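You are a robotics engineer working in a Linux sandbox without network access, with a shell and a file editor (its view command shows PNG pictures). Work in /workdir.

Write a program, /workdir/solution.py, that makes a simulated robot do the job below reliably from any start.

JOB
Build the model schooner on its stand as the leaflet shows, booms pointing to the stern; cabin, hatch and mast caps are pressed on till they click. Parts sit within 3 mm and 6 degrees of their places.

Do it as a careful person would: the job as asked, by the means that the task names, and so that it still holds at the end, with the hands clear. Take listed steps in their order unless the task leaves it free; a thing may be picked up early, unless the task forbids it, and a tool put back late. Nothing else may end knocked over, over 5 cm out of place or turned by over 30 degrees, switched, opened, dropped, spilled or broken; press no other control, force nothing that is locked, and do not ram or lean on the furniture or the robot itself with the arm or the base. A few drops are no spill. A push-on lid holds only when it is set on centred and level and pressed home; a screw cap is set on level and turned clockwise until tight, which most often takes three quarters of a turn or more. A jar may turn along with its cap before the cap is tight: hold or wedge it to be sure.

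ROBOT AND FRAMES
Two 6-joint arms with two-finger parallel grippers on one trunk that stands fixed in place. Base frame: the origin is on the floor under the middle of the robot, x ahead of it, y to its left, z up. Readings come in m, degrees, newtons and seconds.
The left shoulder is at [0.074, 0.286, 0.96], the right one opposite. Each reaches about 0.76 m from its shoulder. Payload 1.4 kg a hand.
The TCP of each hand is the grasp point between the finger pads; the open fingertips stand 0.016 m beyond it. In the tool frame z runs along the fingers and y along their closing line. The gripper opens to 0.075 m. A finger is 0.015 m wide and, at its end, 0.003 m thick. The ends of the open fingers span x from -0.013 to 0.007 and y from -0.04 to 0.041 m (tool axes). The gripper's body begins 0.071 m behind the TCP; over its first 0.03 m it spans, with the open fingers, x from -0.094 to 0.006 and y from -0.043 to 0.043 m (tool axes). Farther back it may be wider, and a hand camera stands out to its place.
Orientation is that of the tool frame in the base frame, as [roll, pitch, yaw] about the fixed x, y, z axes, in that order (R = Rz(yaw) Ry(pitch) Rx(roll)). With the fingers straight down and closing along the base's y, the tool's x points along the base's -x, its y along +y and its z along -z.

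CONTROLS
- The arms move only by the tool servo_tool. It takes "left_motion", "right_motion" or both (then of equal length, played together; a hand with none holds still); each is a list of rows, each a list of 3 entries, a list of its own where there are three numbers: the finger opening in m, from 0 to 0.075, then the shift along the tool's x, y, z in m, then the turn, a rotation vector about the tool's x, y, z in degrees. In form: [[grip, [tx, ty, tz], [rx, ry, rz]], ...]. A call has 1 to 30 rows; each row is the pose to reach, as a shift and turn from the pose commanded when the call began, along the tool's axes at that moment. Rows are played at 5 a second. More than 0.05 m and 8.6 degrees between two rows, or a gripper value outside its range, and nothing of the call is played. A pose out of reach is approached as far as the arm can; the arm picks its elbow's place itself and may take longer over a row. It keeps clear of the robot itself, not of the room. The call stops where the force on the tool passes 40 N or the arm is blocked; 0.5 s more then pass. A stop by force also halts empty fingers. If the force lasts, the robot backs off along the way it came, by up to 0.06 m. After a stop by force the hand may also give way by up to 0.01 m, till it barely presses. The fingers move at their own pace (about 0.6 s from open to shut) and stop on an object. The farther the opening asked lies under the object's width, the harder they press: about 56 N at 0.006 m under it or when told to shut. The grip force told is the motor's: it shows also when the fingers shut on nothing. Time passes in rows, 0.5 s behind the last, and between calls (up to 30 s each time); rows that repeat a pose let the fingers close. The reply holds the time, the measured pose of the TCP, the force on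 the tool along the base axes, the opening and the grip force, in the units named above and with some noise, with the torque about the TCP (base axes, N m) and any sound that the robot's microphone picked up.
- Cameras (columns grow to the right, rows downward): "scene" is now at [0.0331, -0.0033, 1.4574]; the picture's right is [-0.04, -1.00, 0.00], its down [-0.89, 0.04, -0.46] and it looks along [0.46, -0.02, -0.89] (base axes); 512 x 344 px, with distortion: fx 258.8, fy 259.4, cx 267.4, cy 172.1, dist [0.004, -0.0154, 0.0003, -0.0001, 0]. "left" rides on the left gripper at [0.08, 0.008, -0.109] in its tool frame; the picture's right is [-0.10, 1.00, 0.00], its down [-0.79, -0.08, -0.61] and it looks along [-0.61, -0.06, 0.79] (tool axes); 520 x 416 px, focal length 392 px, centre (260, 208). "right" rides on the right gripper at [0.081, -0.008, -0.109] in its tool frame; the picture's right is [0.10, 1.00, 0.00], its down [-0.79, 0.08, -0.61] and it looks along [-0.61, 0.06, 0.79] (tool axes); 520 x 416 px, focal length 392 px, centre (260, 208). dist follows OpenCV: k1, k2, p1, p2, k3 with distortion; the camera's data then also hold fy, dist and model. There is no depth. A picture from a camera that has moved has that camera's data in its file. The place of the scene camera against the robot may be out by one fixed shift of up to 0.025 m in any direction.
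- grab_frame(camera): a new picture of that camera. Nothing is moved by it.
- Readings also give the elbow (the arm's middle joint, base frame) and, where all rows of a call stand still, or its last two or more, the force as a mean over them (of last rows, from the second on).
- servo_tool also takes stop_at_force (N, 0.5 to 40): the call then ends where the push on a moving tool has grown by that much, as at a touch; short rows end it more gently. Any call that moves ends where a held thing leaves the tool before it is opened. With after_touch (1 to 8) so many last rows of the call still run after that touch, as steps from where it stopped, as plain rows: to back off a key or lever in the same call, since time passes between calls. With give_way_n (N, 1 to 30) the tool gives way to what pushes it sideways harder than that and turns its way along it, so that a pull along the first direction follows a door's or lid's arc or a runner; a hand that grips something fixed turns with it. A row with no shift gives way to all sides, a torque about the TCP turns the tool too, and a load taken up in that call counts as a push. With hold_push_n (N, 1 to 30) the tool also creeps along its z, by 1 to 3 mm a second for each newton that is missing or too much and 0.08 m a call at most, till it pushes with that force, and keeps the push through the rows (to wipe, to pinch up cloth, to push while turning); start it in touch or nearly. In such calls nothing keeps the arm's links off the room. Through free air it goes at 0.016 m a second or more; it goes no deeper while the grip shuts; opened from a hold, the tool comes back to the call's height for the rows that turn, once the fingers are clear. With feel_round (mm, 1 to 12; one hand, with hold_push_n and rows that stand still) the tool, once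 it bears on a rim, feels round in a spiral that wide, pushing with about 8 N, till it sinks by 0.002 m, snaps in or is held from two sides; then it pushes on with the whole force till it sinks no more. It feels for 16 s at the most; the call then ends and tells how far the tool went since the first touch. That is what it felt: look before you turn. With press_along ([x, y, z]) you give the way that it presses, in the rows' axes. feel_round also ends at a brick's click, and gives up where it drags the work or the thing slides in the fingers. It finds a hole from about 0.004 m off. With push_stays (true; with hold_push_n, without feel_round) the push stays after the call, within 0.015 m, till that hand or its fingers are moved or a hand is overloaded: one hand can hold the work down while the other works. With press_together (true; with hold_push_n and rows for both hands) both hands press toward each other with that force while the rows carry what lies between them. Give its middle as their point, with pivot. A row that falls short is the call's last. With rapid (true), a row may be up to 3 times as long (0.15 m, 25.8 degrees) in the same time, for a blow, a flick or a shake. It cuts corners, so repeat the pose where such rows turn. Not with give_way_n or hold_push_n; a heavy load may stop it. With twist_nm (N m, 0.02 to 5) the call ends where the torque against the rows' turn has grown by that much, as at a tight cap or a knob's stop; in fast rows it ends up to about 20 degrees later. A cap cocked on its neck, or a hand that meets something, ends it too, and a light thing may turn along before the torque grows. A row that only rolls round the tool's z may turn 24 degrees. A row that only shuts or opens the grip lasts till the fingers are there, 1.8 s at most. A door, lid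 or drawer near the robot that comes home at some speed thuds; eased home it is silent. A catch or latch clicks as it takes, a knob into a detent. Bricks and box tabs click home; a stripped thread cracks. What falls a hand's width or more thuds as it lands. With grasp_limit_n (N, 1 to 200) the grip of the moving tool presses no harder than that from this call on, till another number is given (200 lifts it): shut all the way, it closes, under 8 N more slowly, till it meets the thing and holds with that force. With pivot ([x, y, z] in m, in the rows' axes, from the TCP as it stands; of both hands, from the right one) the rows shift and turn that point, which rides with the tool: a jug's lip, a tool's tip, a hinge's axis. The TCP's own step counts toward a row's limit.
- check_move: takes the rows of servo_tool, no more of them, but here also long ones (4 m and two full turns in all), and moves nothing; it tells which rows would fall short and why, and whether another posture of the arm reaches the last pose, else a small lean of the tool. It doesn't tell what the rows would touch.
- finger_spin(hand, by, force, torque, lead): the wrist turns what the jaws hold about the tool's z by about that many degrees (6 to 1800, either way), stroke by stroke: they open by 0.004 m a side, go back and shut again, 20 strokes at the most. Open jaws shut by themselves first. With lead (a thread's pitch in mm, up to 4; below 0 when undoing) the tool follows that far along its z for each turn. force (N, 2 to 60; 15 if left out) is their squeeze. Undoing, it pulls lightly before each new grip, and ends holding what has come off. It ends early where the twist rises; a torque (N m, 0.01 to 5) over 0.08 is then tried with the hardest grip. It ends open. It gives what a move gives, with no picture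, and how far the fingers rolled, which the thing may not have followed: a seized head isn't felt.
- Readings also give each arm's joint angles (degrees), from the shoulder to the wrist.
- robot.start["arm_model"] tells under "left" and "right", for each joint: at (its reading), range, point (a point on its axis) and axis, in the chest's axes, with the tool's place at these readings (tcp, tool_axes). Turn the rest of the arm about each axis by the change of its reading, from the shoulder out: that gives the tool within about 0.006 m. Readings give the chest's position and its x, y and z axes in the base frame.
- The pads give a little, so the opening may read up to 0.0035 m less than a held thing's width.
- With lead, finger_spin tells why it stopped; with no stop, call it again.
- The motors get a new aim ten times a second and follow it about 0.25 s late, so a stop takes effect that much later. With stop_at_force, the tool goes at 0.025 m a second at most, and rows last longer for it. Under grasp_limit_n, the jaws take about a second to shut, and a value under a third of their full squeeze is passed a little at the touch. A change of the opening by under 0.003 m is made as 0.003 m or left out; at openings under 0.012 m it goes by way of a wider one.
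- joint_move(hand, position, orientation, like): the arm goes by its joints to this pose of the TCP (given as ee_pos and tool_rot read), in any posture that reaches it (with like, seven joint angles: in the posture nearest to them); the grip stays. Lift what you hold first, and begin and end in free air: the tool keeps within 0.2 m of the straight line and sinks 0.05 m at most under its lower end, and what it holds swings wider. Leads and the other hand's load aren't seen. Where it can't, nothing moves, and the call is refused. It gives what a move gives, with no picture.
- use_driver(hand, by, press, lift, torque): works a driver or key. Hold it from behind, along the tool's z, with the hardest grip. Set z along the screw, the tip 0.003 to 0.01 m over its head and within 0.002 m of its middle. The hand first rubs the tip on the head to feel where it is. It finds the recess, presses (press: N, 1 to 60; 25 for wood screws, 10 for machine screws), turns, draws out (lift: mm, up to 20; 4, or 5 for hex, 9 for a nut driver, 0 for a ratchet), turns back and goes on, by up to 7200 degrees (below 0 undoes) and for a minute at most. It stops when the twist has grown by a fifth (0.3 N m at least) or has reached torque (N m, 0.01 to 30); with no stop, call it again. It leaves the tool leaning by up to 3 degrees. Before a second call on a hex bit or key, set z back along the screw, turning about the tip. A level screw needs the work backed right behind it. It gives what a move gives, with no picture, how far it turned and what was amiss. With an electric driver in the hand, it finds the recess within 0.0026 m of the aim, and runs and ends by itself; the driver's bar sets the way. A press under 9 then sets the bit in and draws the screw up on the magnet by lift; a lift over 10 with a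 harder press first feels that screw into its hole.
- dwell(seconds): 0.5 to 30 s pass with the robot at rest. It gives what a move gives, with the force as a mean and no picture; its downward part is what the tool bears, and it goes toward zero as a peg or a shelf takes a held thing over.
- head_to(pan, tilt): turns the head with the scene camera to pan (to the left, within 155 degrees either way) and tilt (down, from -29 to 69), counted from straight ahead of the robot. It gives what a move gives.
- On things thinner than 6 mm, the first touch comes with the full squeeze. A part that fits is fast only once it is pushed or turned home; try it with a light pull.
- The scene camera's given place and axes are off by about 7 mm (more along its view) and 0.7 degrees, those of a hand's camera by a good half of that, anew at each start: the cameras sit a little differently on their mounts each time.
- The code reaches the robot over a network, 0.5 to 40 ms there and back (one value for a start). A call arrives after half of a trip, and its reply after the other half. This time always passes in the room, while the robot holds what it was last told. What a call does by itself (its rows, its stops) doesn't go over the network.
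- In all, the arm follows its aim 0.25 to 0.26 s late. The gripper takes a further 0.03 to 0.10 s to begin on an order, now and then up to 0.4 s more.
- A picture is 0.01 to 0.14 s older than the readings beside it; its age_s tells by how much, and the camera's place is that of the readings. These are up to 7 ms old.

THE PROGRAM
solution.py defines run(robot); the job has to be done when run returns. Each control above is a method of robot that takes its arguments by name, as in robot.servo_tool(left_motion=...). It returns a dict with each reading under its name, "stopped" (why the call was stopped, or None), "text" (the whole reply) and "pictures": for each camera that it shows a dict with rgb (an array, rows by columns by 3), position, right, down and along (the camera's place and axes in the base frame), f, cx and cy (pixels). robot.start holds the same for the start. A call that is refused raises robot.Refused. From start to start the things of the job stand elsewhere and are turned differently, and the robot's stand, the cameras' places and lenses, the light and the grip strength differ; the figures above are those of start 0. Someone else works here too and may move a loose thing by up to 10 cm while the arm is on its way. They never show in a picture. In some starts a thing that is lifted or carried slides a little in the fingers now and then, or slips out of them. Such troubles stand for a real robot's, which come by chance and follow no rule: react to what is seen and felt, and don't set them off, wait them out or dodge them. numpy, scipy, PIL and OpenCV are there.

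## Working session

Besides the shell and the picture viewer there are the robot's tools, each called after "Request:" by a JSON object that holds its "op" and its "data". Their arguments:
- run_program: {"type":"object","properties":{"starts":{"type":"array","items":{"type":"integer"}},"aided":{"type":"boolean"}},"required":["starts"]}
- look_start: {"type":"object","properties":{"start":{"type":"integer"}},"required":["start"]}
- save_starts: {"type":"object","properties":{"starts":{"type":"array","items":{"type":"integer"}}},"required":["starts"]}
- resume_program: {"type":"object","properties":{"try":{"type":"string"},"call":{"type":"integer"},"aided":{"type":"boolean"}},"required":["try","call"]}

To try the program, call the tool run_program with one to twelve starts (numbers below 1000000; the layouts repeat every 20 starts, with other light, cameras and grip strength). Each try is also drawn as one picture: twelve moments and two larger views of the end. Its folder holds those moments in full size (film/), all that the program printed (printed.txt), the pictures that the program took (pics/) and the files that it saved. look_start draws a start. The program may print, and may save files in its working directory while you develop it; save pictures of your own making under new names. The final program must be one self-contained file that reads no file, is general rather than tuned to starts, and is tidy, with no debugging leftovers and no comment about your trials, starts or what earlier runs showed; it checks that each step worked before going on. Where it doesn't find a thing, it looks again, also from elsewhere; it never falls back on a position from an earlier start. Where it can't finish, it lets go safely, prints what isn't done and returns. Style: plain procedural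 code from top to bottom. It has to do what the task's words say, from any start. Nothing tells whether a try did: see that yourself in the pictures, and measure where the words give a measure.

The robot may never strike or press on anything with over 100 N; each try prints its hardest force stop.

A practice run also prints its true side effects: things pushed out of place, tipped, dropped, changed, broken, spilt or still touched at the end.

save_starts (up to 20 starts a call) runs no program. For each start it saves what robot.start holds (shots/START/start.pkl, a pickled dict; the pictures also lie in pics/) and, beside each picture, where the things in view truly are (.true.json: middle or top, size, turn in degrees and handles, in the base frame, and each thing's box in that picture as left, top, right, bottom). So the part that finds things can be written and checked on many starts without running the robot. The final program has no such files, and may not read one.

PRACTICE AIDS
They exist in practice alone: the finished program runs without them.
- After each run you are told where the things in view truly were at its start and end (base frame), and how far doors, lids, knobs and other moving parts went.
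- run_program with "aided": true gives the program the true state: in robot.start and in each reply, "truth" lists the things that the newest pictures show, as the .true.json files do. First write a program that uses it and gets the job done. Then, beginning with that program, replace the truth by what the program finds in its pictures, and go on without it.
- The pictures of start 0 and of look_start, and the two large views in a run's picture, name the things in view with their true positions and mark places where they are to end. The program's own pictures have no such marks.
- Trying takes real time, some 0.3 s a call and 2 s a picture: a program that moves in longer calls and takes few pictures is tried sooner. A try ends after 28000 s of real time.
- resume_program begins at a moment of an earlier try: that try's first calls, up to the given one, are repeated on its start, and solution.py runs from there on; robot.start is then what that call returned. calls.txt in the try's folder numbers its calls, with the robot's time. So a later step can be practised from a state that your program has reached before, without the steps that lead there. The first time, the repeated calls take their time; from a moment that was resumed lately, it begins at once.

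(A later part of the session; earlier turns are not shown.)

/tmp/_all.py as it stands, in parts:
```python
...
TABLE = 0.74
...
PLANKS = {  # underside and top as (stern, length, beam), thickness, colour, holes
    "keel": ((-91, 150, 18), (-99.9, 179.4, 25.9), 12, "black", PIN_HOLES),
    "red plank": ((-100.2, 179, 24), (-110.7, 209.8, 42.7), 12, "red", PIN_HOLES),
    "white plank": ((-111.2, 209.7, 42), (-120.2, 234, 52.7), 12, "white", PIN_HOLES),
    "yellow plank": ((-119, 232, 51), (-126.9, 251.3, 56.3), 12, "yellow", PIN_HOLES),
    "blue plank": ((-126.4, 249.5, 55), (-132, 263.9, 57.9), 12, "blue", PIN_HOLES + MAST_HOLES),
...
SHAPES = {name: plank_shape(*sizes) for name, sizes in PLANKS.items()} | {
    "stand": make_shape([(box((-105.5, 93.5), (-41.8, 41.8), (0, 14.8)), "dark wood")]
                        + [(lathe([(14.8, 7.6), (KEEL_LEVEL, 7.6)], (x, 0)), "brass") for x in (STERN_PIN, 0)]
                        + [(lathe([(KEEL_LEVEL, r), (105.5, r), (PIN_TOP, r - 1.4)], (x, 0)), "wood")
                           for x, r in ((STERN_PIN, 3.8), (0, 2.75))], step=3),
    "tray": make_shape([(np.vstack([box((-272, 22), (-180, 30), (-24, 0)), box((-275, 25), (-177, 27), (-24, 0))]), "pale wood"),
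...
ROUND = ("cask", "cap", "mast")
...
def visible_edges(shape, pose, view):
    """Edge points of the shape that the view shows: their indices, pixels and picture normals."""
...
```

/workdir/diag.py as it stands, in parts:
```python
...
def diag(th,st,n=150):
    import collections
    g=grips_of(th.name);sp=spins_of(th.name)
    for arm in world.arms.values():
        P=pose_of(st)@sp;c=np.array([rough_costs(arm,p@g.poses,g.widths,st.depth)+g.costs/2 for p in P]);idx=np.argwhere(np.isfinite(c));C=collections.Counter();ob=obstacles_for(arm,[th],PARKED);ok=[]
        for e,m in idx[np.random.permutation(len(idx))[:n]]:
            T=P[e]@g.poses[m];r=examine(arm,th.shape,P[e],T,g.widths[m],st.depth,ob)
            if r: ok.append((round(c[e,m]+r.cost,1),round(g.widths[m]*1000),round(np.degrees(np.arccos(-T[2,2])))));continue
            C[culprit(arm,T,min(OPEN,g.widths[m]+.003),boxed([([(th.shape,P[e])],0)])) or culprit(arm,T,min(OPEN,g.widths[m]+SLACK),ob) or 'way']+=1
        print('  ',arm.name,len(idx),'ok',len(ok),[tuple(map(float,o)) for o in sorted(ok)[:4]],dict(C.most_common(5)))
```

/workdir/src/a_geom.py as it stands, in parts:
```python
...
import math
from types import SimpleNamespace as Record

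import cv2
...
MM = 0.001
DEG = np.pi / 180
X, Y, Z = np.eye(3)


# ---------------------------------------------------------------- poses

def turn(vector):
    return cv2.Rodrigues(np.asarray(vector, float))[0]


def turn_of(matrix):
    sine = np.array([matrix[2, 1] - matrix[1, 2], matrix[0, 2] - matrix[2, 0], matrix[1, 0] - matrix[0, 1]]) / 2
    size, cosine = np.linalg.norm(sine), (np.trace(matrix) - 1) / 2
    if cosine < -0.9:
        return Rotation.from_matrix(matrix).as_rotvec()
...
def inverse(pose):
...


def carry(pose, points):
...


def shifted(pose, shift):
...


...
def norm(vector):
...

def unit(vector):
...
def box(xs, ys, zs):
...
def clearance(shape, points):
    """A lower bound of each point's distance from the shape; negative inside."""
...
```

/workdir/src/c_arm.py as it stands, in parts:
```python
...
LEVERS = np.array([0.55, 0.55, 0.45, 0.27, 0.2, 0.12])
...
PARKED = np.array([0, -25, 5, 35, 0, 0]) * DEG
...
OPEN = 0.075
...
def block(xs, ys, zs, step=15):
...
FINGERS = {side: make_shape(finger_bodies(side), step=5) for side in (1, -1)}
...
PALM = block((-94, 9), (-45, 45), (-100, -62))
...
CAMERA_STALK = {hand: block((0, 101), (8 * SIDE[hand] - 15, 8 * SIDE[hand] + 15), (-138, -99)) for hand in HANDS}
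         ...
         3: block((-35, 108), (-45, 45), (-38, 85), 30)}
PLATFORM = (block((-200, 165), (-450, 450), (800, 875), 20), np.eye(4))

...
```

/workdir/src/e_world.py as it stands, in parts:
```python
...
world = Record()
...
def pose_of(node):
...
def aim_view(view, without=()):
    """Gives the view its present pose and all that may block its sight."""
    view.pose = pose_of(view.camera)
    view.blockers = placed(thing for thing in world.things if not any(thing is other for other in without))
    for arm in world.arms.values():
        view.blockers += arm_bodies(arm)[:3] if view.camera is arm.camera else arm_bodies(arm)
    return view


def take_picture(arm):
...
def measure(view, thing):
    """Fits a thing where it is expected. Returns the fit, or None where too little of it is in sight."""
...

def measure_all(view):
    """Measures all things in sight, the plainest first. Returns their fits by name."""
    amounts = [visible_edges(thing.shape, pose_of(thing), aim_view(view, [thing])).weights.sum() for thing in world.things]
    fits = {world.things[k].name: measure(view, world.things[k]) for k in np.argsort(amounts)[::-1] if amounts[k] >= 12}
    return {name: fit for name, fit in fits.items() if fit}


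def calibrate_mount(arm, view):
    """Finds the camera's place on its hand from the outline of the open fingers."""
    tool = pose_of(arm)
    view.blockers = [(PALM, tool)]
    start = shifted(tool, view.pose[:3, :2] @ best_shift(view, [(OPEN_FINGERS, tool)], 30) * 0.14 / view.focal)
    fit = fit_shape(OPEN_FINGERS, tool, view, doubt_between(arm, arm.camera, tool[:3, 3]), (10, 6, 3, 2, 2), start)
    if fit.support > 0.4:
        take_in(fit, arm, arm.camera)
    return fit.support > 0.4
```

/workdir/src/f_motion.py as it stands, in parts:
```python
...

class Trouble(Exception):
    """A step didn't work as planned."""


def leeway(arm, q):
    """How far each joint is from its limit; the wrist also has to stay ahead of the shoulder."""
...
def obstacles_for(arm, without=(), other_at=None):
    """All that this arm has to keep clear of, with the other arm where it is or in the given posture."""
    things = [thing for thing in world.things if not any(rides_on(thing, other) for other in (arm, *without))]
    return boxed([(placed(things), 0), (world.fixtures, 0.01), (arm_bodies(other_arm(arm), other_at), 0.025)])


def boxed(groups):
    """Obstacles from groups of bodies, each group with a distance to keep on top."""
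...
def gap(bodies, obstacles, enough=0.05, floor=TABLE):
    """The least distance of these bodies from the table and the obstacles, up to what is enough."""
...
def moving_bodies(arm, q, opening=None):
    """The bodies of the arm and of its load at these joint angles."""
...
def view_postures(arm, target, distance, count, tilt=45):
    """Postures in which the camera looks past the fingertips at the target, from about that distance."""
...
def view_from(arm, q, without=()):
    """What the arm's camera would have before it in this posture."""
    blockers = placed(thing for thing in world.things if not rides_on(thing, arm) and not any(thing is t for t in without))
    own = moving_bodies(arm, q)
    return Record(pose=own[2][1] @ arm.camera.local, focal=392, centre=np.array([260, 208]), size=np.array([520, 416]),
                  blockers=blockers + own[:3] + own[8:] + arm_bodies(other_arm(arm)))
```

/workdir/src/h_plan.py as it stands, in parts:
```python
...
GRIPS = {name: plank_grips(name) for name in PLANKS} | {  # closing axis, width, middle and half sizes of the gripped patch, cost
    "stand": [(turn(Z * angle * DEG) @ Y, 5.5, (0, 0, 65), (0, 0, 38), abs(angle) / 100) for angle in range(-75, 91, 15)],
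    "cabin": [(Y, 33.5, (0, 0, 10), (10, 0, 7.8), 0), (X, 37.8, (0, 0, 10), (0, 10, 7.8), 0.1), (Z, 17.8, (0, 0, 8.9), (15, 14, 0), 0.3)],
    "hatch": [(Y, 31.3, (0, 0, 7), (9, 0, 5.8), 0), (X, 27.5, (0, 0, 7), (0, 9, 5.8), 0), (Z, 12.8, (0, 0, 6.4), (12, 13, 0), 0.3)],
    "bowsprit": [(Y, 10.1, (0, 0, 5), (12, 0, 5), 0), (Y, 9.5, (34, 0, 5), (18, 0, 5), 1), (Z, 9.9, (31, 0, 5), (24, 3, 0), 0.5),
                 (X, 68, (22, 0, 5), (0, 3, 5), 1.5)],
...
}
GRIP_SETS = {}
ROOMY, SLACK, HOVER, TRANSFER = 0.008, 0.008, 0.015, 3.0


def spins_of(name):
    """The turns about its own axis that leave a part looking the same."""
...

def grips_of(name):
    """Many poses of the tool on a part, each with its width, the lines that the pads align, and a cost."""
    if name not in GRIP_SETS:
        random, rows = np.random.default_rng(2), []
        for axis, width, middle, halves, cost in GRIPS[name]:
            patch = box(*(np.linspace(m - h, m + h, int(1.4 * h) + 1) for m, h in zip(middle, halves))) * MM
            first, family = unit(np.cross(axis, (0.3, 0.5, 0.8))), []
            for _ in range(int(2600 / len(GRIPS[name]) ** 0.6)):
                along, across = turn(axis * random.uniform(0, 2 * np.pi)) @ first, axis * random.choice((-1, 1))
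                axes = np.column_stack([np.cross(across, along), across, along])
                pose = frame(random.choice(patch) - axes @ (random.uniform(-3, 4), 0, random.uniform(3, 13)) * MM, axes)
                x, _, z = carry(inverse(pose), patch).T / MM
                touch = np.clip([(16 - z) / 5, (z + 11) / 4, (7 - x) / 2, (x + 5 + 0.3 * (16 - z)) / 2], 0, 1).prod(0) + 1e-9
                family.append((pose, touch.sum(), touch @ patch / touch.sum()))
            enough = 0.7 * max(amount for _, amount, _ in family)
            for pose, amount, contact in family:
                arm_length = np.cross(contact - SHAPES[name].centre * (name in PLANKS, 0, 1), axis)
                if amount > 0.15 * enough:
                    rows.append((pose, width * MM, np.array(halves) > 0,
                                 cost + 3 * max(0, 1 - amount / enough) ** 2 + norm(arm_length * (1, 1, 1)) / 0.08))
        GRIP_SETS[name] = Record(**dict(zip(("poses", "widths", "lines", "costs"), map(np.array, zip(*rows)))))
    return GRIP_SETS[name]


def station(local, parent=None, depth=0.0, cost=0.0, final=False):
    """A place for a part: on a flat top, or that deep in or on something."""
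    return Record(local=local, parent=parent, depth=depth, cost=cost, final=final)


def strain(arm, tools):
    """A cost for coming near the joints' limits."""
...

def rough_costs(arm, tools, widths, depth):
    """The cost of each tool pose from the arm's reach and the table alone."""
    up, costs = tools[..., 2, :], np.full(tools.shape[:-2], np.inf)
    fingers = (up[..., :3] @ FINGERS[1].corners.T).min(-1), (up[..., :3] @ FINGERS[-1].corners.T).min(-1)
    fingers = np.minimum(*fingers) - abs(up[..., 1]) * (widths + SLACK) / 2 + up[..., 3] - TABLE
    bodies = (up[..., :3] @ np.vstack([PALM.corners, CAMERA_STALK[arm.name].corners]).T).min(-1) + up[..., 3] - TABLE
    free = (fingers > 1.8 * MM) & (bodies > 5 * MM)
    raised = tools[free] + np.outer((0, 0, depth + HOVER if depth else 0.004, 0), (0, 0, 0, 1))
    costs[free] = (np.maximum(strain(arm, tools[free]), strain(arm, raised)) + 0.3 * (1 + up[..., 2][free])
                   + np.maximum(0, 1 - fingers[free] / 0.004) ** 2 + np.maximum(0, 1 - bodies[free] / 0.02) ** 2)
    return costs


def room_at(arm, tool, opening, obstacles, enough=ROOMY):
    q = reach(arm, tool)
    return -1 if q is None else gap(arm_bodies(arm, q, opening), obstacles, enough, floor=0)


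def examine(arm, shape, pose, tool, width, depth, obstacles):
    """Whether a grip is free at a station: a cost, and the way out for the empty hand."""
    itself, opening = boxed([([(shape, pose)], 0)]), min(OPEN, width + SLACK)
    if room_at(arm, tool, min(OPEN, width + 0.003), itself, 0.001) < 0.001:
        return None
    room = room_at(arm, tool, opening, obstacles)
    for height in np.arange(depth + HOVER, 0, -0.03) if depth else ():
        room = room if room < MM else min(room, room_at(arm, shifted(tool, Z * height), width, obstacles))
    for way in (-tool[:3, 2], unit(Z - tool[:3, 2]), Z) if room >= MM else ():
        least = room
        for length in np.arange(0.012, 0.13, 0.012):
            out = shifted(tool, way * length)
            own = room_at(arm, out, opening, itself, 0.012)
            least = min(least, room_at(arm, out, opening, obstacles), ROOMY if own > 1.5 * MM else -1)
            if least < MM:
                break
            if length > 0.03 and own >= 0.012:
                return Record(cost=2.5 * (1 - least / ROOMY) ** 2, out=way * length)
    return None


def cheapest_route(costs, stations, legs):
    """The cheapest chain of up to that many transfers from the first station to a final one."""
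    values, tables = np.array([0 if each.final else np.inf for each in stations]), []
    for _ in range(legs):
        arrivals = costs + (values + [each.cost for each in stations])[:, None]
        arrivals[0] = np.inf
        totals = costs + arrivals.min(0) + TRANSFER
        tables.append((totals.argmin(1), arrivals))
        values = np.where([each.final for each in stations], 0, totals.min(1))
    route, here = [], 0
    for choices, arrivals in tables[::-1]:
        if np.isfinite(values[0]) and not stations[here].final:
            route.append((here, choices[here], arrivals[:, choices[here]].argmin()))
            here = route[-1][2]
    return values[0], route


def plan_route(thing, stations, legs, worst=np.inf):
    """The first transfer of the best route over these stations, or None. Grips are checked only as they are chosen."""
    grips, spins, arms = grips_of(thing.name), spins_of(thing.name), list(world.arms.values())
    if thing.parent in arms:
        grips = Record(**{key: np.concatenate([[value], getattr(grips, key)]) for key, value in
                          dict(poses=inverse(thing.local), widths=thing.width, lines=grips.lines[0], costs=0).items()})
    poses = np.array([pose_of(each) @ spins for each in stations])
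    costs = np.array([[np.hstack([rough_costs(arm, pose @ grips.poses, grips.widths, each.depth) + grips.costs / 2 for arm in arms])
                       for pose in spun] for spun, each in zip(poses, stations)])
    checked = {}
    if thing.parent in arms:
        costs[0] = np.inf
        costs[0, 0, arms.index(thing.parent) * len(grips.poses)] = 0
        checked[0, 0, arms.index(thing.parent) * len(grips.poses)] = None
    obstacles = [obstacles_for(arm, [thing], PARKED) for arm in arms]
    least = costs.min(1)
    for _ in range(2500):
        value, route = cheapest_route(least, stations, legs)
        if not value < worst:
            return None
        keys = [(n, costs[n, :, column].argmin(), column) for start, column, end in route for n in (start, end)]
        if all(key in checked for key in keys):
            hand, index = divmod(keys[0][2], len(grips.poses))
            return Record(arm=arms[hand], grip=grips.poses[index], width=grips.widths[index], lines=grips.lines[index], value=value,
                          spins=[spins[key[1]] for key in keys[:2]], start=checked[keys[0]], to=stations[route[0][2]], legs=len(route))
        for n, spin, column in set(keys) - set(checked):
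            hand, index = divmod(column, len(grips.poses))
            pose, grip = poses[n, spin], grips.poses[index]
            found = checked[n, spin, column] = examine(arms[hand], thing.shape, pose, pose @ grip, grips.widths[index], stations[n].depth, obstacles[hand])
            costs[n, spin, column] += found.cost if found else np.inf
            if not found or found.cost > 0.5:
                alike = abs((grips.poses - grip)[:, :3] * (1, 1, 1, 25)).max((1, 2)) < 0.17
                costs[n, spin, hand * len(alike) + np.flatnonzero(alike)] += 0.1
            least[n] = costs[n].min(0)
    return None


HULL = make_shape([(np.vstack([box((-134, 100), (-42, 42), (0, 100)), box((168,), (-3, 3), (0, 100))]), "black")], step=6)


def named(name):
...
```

View /workdir/v/a.png

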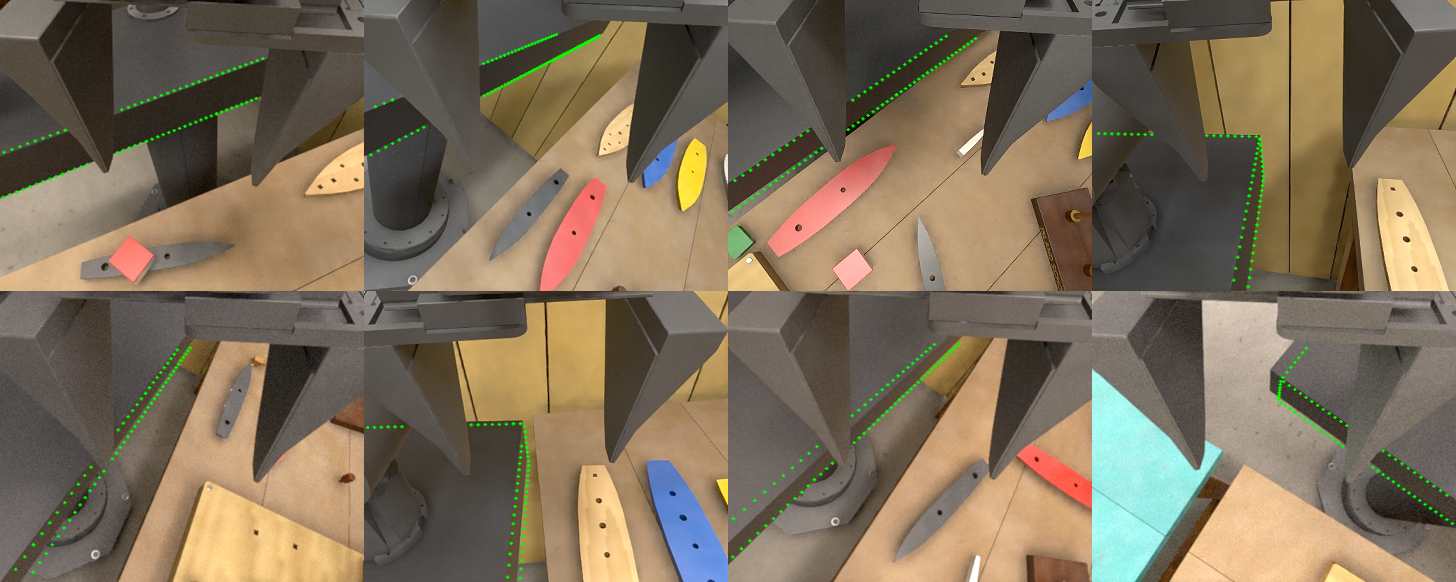

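```bash
cd /workdir
python - <<'E'
p='src/a_geom.py';s=open(p).read()
s=s.replace("from types import SimpleNamespace as Record\n","")
s=s.replace('''X, Y, Z = np.eye(3)
''','''X, Y, Z = np.eye(3)


class Record:
    """Named values that belong together."""

    def __init__(self, **values):
        vars(self).update(values)


class Trouble(Exception):
    """A step didn't work as planned."""
''')
open(p,'w').write(s)
p='src/c_arm.py';s=open(p).read()
s=s.replace("block((-200, 165), (-450, 450), (800, 875), 20)","block((-200, 164), (-424, 424), (800, 867), 12)")
open(p,'w').write(s)
p='src/f_motion.py';s=open(p).read()
s=s.replace('''

class Trouble(Exception):
    """A step didn't work as planned."""
''','')
s=s.replace("(world.fixtures, 0.01), (arm","(world.fixtures, 0.004), (arm").replace("not any(thing is t for t in without)","thing not in without")
s+='''

def best_view(arm, thing, target, distance, earlier=(), avoid=()):
    """A free posture from which the thing shows well, in another direction than from the earlier places, or None."""
    pose, scored = pose_of(thing), []
    for q in itertools.islice(view_postures(arm, target, distance, 2000, 65), 120):
        view = view_from(arm, q, [thing])
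        sight = view.pose[:3, 3] - target
        edges = visible_edges(thing.shape, pose, view)
        near = np.exp(-np.linalg.norm(carry(pose, thing.shape.points[edges.index]) - target, axis=1) / 0.06)
        fresh = min([1] + [0.1 + norm(np.cross(unit(sight), unit(place - target))) for place in earlier])
        scored.append((edges.weights @ near * fresh / norm(sight) / (1 + 0.15 * norm((q - arm.q) * LEVERS)), len(scored), q))
    obstacles, more = obstacles_for(arm), boxed([([PLATFORM, *avoid], 0.02)])
    for score, _, q in sorted(scored, reverse=True):
        bodies = moving_bodies(arm, q, OPEN)
        if score > 0 and leeway(arm, q).min() > 3 * DEG and min(gap(bodies, obstacles), gap(bodies, more)) > 0.018:
            return q
    return None
'''
open(p,'w').write(s)
p='src/e_world.py';s=open(p).read()
s=s.replace("if not any(thing is other for other in without))","if thing not in without)")
a=s.index('def measure_all');b=s.index('def calibrate_mount')
s=s[:a]+'''def measure_all(view):
    """Measures all things in sight, the plainest first, and notes their fits with the view."""
    amounts = {thing: visible_edges(thing.shape, pose_of(thing), aim_view(view, [thing])).weights.sum() for thing in world.things}
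    view.fits = {thing: measure(view, thing) for thing in sorted(amounts, key=amounts.get, reverse=True) if amounts[thing] >= 12}
    return view


def look(arm):
    return measure_all(take_picture(arm))


def shows(view, thing):
    return bool(view.fits.get(thing) and view.fits[thing].good)


'''+s[b:]
open(p,'w').write(s)
p='src/h_plan.py';s=open(p).read()
a=s.index('def grips_of');b=s.index('def station(')
s=s[:a]+'''def grip_family(shape, axis, width, middle, halves, count):
    """Tool poses that pinch this patch and keep clear of the rest of the part, with how much they touch and where."""
    random = np.random.default_rng(2)
    patch = box(*(np.linspace(m - h, m + h, min(int(1.4 * h), 30) + 1) for m, h in zip(middle, halves))) * MM
    along = Rotation.from_rotvec(np.outer(random.uniform(0, 2 * np.pi, count), axis)).apply(unit(np.cross(axis, (3, 5, 8))))
    across = np.outer(random.choice((-1, 1), count), axis)
    poses = np.tile(np.eye(4), (count, 1, 1))
    poses[:, :3, :3] = np.stack([np.cross(across, along), across, along], -1)
    on_pad = np.column_stack([random.uniform(-5, 6, count), np.zeros(count), 15.5 - 13 * random.random(count) ** 1.5]) * MM
    poses[:, :3, 3] = random.choice(patch, count) - (poses[:, :3, :3] @ on_pad[..., None])[..., 0]
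    x, _, z = np.moveaxis((patch - poses[:, None, :3, 3]) @ poses[:, :3, :3], -1, 0) / MM
    touch = np.clip([(16 - z) / 4, (z + 11) / 4, (7 - x) / 2, (x + 5 + 0.3 * (16 - z)) / 2], 0, 1).prod(0) + 1e-9
    points = (shape.cloud[::2] - poses[:, None, :3, 3]) @ poses[:, :3, :3]
    free = np.array([clearance(PALM, each).min() > MM for each in points])
    points[..., 1] = abs(points[..., 1]) - (width + 3) * MM / 2
    free &= [clearance(FINGERS[1], each[each[:, 1] > -MM]).min(initial=1) >= MM for each in points]
    shares = touch.sum(1) / np.percentile(touch.sum(1), 80)
    keep = free & (shares > 0.15)
    return poses[keep], shares[keep], (touch @ patch / touch.sum(1, keepdims=True))[keep]


def grips_of(name):
    """Many poses of the tool on a part, each with its width, the lines that the pads align, and a cost."""
    if name not in GRIP_SETS:
        shape, rows = SHAPES[name], []
        for axis, width, middle, halves, cost in GRIPS[name]:
            count = int((2000 if name in ROUND else 7000) / len(GRIPS[name]) ** 0.6)
            for pose, share, contact in zip(*grip_family(shape, axis, width, middle, halves, count)):
                off_centre = norm(np.cross(contact - shape.centre * (name in PLANKS, 0, 1), axis))
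                rows.append((pose, width * MM, np.array(halves) > 0, cost + 3 * max(0, 1 - share) ** 2 + off_centre / 0.08))
        GRIP_SETS[name] = Record(**dict(zip(("poses", "widths", "lines", "costs"), map(np.array, zip(*rows)))))
    return GRIP_SETS[name]


'''+s[b:]
a=s.index('def rough_costs');b=s.index('def room_at')
s=s[:a]+'''def rough_costs(arm, tools, widths, depth, obstacles, least):
    """The cost of each tool pose from the arm's reach and from how near the hand's corners come to things."""
    costs = np.maximum(strain(arm, tools), strain(arm, tools + np.outer(np.eye(4)[2] * (depth + HOVER if depth else 0.004), np.eye(4)[3])))
    index = np.flatnonzero(np.isfinite(costs))
    finger = FINGER_CORNERS + Y * (widths[index, None, None] + SLACK) / 2
    body = np.tile(np.vstack([PALM.corners, CAMERA_STALK[arm.name].corners]), (len(index), 1, 1))
    points = np.hstack([finger, finger * (1, -1, 1), body]) @ tools[index, :3, :3].transpose(0, 2, 1) + tools[index, None, :3, 3]
    room = points[..., 2] - TABLE
    for (shape, pose), low, high in zip(obstacles.bodies, obstacles.low, obstacles.high):
        if len(index) and (np.maximum(low - tools[0, :3, 3], tools[0, :3, 3] - high) < 0.2).all():
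            near = ((points > low - ROOMY) & (points < high + ROOMY)).all(2) & (room.min(1, keepdims=True) > least)
            room[near] = np.minimum(room[near], clearance(shape, carry(inverse(pose), points[near])))
    tips, rest = room[:, :2 * len(FINGER_CORNERS)].min(1), room[:, 2 * len(FINGER_CORNERS):].min(1)
    costs[index] += np.where((tips > 1.6 * least) & (rest > 3 * least), 0.3 * (1 + tools[index, 2, 2]) + 2.5 * np.maximum(0, 1 - tips / 0.005) ** 2
                             + np.maximum(0, 1 - rest / 0.02) ** 2, np.inf)
    return costs


'''+s[b:]
s=s.replace("GRIP_SETS = {}\nROOMY, SLACK, HOVER, TRANSFER = 0.008,","GRIP_SETS = {}\nFINGER_CORNERS = np.unique(FINGERS[1].corners, axis=0)\nROOMY, SLACK, HOVER, TRANSFER = 0.005,")
a=s.index('def examine');b=s.index('def cheapest_route')
s=s[:a]+'''def examine(arm, shape, pose, tool, width, depth, obstacles, least=MM, slack=SLACK):
    """Whether a grip is free at a station: the least room that it has, and the way out for the empty hand."""
    itself, opening = boxed([([(shape, pose)], 0)]), min(OPEN, width + slack)
    room = room_at(arm, tool, opening, obstacles)
    for height in np.arange(depth + HOVER, 0, -0.03) if depth else ():
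        room = room if room < least else min(room, room_at(arm, shifted(tool, Z * height), width, obstacles))
    for way in (-tool[:3, 2], unit(Z - tool[:3, 2]), Z) if room >= least else ():
        rooms = [room]
        for length in np.arange(0.012, 0.13, 0.012):
            out = shifted(tool, way * length)
            own = room_at(arm, out, opening, itself, 0.012)
            rooms.append(room_at(arm, out, opening, obstacles) if own > least else -1)
            if rooms[-1] < least:
                break
            if length > 0.03 and own >= 0.012:
                return Record(room=min(rooms), out=way * length)
    return None


'''+s[b:]
a=s.index('def plan_route');b=s.index('HULL =')
s=s[:a]+'''def plan_route(thing, stations, legs, worst=np.inf):
    """The first transfer of the best route over these stations, or None. Grips are checked only as they are chosen."""
    grips, spins, arms = grips_of(thing.name), spins_of(thing.name), list(world.arms.values())
    held = thing.parent in arms
    if held:
        own = dict(poses=inverse(thing.local), widths=thing.width, lines=grips.lines[0], costs=0)
        grips = Record(**{key: np.concatenate([[value], getattr(grips, key)[:None if legs > 1 else 0]]) for key, value in own.items()})
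    count, checked = len(grips.poses), {}
    needed = np.where(held & (np.arange(count) == 0), 0, MM)
    obstacles = [obstacles_for(arm, [thing], PARKED) for arm in arms]
    poses = np.array([pose_of(each) @ spins for each in stations])
    costs = np.array([[np.hstack([rough_costs(arm, pose @ grips.poses, grips.widths, each.depth, around, MM * (not held)) + grips.costs / 2
                                  for arm, around in zip(arms, obstacles)]) for pose in spun] for spun, each in zip(poses, stations)])
    if held:
        costs[0] = np.inf
        costs[0, 0, arms.index(thing.parent) * count] = 0
        checked[0, 0, arms.index(thing.parent) * count] = None
    least = costs.min(1)
    for _ in range(1500):
        value, route = cheapest_route(least, stations, legs)
        if not value < worst:
            return None
        keys = [(n, costs[n, :, column].argmin(), column) for start, column, end in route for n in (start, end)]
        if all(key in checked for key in keys):
            hand, index = divmod(keys[0][2], count)
            return Record(arm=arms[hand], grip=grips.poses[index], width=grips.widths[index], lines=grips.lines[index], value=value,
                          spins=[spins[key[1]] for key in keys[:2]], to=stations[route[0][2]], legs=len(route),
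                          outs=[checked[key] and checked[key].out for key in keys[:2]])
        for n, spin, column in set(keys) - set(checked):
            hand, index = divmod(column, count)
            pose, grip = poses[n, spin], grips.poses[index]
            found = checked[n, spin, column] = examine(arms[hand], thing.shape, pose, pose @ grip, grips.widths[index],
                                                       stations[n].depth, obstacles[hand], needed[index])
            costs[n, spin, column] += 0.6 * (1 - found.room / ROOMY) ** 2 if found else np.inf
            if not found:
                alike = abs((grips.poses - grip)[:, :3] * (1, 1, 1, 25)).max((1, 2)) < 0.17
                costs[n, spin, hand * count + np.flatnonzero(alike)] += 0.15
            least[n] = costs[n].min(0)
    return None


'''+s[b:]
open(p,'w').write(s)
E
sed -i 's/rough_costs(arm,p@g.poses,g.widths,st.depth)/rough_costs(arm,p@g.poses,g.widths,st.depth,obstacles_for(arm,[th],PARKED),MM)/; s/c\[e,m\]+r.cost/c[e,m]/' diag.py
export OMP_NUM_THREADS=1 OPENBLAS_NUM_THREADS=1; python oracle.py | tail -17; python t22.py | cut -c1-230 | head -27
```

```text
keel 8596 [0.069 0.575 2.341 4.366] 0.5
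red plank 8240 [0.069 0.675 2.479 4.527] 0.5
white plank 8052 [0.069 0.739 2.609 4.717] 0.5
yellow plank 7935 [0.069 0.766 2.7   4.828] 0.5
blue plank 7890 [0.069 0.778 2.77  4.916] 0.5
deck 7873 [0.056 0.775 2.777 4.938] 0.5
stand 7405 [0.002 0.532 1.238 2.405] 2.0
cabin 9791 [0.002 0.085 0.532 1.865] 0.7
hatch 9751 [0.001 0.027 0.496 1.815] 0.5
bowsprit 10023 [0.034 0.166 1.557 2.792] 0.5
cask 1796 [0.055 0.058 0.265 1.646] 0.1
helm 4861 [0.014 0.624 0.989 2.221] 0.3
mast 1369 [0.015 0.336 0.919 2.114] 0.1
jib 6459 [0.408 0.524 0.946 2.3  ] 0.8
small gaff 6085 [0.001 0.346 1.414 2.617] 0.8
large gaff 5603 [0.001 0.381 1.484 2.68 ] 0.9
cap 1788 [0.01  0.016 0.239 1.633] 0.1
0 deck [0.214 0.223 0.74 ]
   left 0 ok 0 [] {}
   right 0 ok 0 [] {}
0 yellow plank [0.419 0.241 0.74 ]
   left 1758 ok 127 [(0.4, 56.0, 11.0), (0.4, 56.0, 13.0), (0.4, 56.0, 23.0), (0.4, 56.0, 31.0)] {'stalk/other': 7, 'l3/stand': 7, 'l3/other': 6, 'l2/other': 3}
   right 28 ok 26 [(1.5, 54.0, 47.0), (1.6, 54.0, 49.0), (1.6, 56.0, 48.0), (1.7, 54.0, 48.0)] {'stalk/stand': 2}
0 jib [ 0.553 -0.395  0.764]
   left 0 ok 0 [] {}
   right 557 ok 2 [(1.5, 2.0, 29.0), (1.8, 2.0, 27.0)] {'palm/mast': 69, 'motor/mast': 40, 'stalk/mast': 17, 'way': 11, 'palm/jib': 11}
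0 bowsprit [ 0.311 -0.499  0.745]
   left 0 ok 0 [] {}
   right 19 ok 9 [(2.1, 10.0, 28.0), (2.1, 68.0, 7.0), (2.2, 10.0, 16.0), (2.3, 68.0, 4.0)] {'f+/tray': 10}
3 deck [0.208 0.456 0.74 ]
   left 217 ok 56 [(0.4, 59.0, 6.0), (0.6, 59.0, 6.0), (0.7, 59.0, 4.0), (0.7, 59.0, 8.0)] {'l3/other': 54, 'f-/plat': 13, 'palm/plat': 9, 'l2/other': 7, 'stalk/deck': 3}
   right 0 ok 0 [] {}
3 white plank [0.601 0.334 0.74 ]
   left 0 ok 0 [] {}
   right 0 ok 0 [] {}
7 hatch [ 0.186 -0.243  0.74 ]
   left 0 ok 0 [] {}
   right 9 ok 0 [] {'stalk/plat': 8, 'f-/tray': 1}
7 red plank [ 0.217 -0.105  0.74 ]
   left 312 ok 62 [(1.3, 41.0, 12.0), (1.3, 41.0, 15.0), (1.4, 41.0, 16.0), (1.5, 41.0, 6.0)] {'f-/plat': 66, 'f+/red plank': 8, 'stalk/red plank': 6, 'f-/red plank': 4, 'l3/plat': 2}
   right 634 ok 58 [(1.5, 43.0, 22.0), (1.8, 41.0, 5.0), (1.8, 41.0, 5.0), (1.8, 41.0, 5.0)] {'f+/plat': 50, 'l3/plat': 16, 'f+/tray': 6, 'l3/large gaff': 6, 'f+/red plank': 6}
7 helm [ 0.493 -0.031  0.748]
   left 31 ok 31 [(0.5, 11.0, 19.0), (0.6, 11.0, 20.0), (0.7, 11.0, 17.0), (0.7, 11.0, 19.0)] {}
   right 205 ok 127 [(0.5, 11.0, 0.0), (0.6, 11.0, 1.0), (0.6, 11.0, 2.0), (0.6, 11.0, 5.0)] {'way': 23}
```

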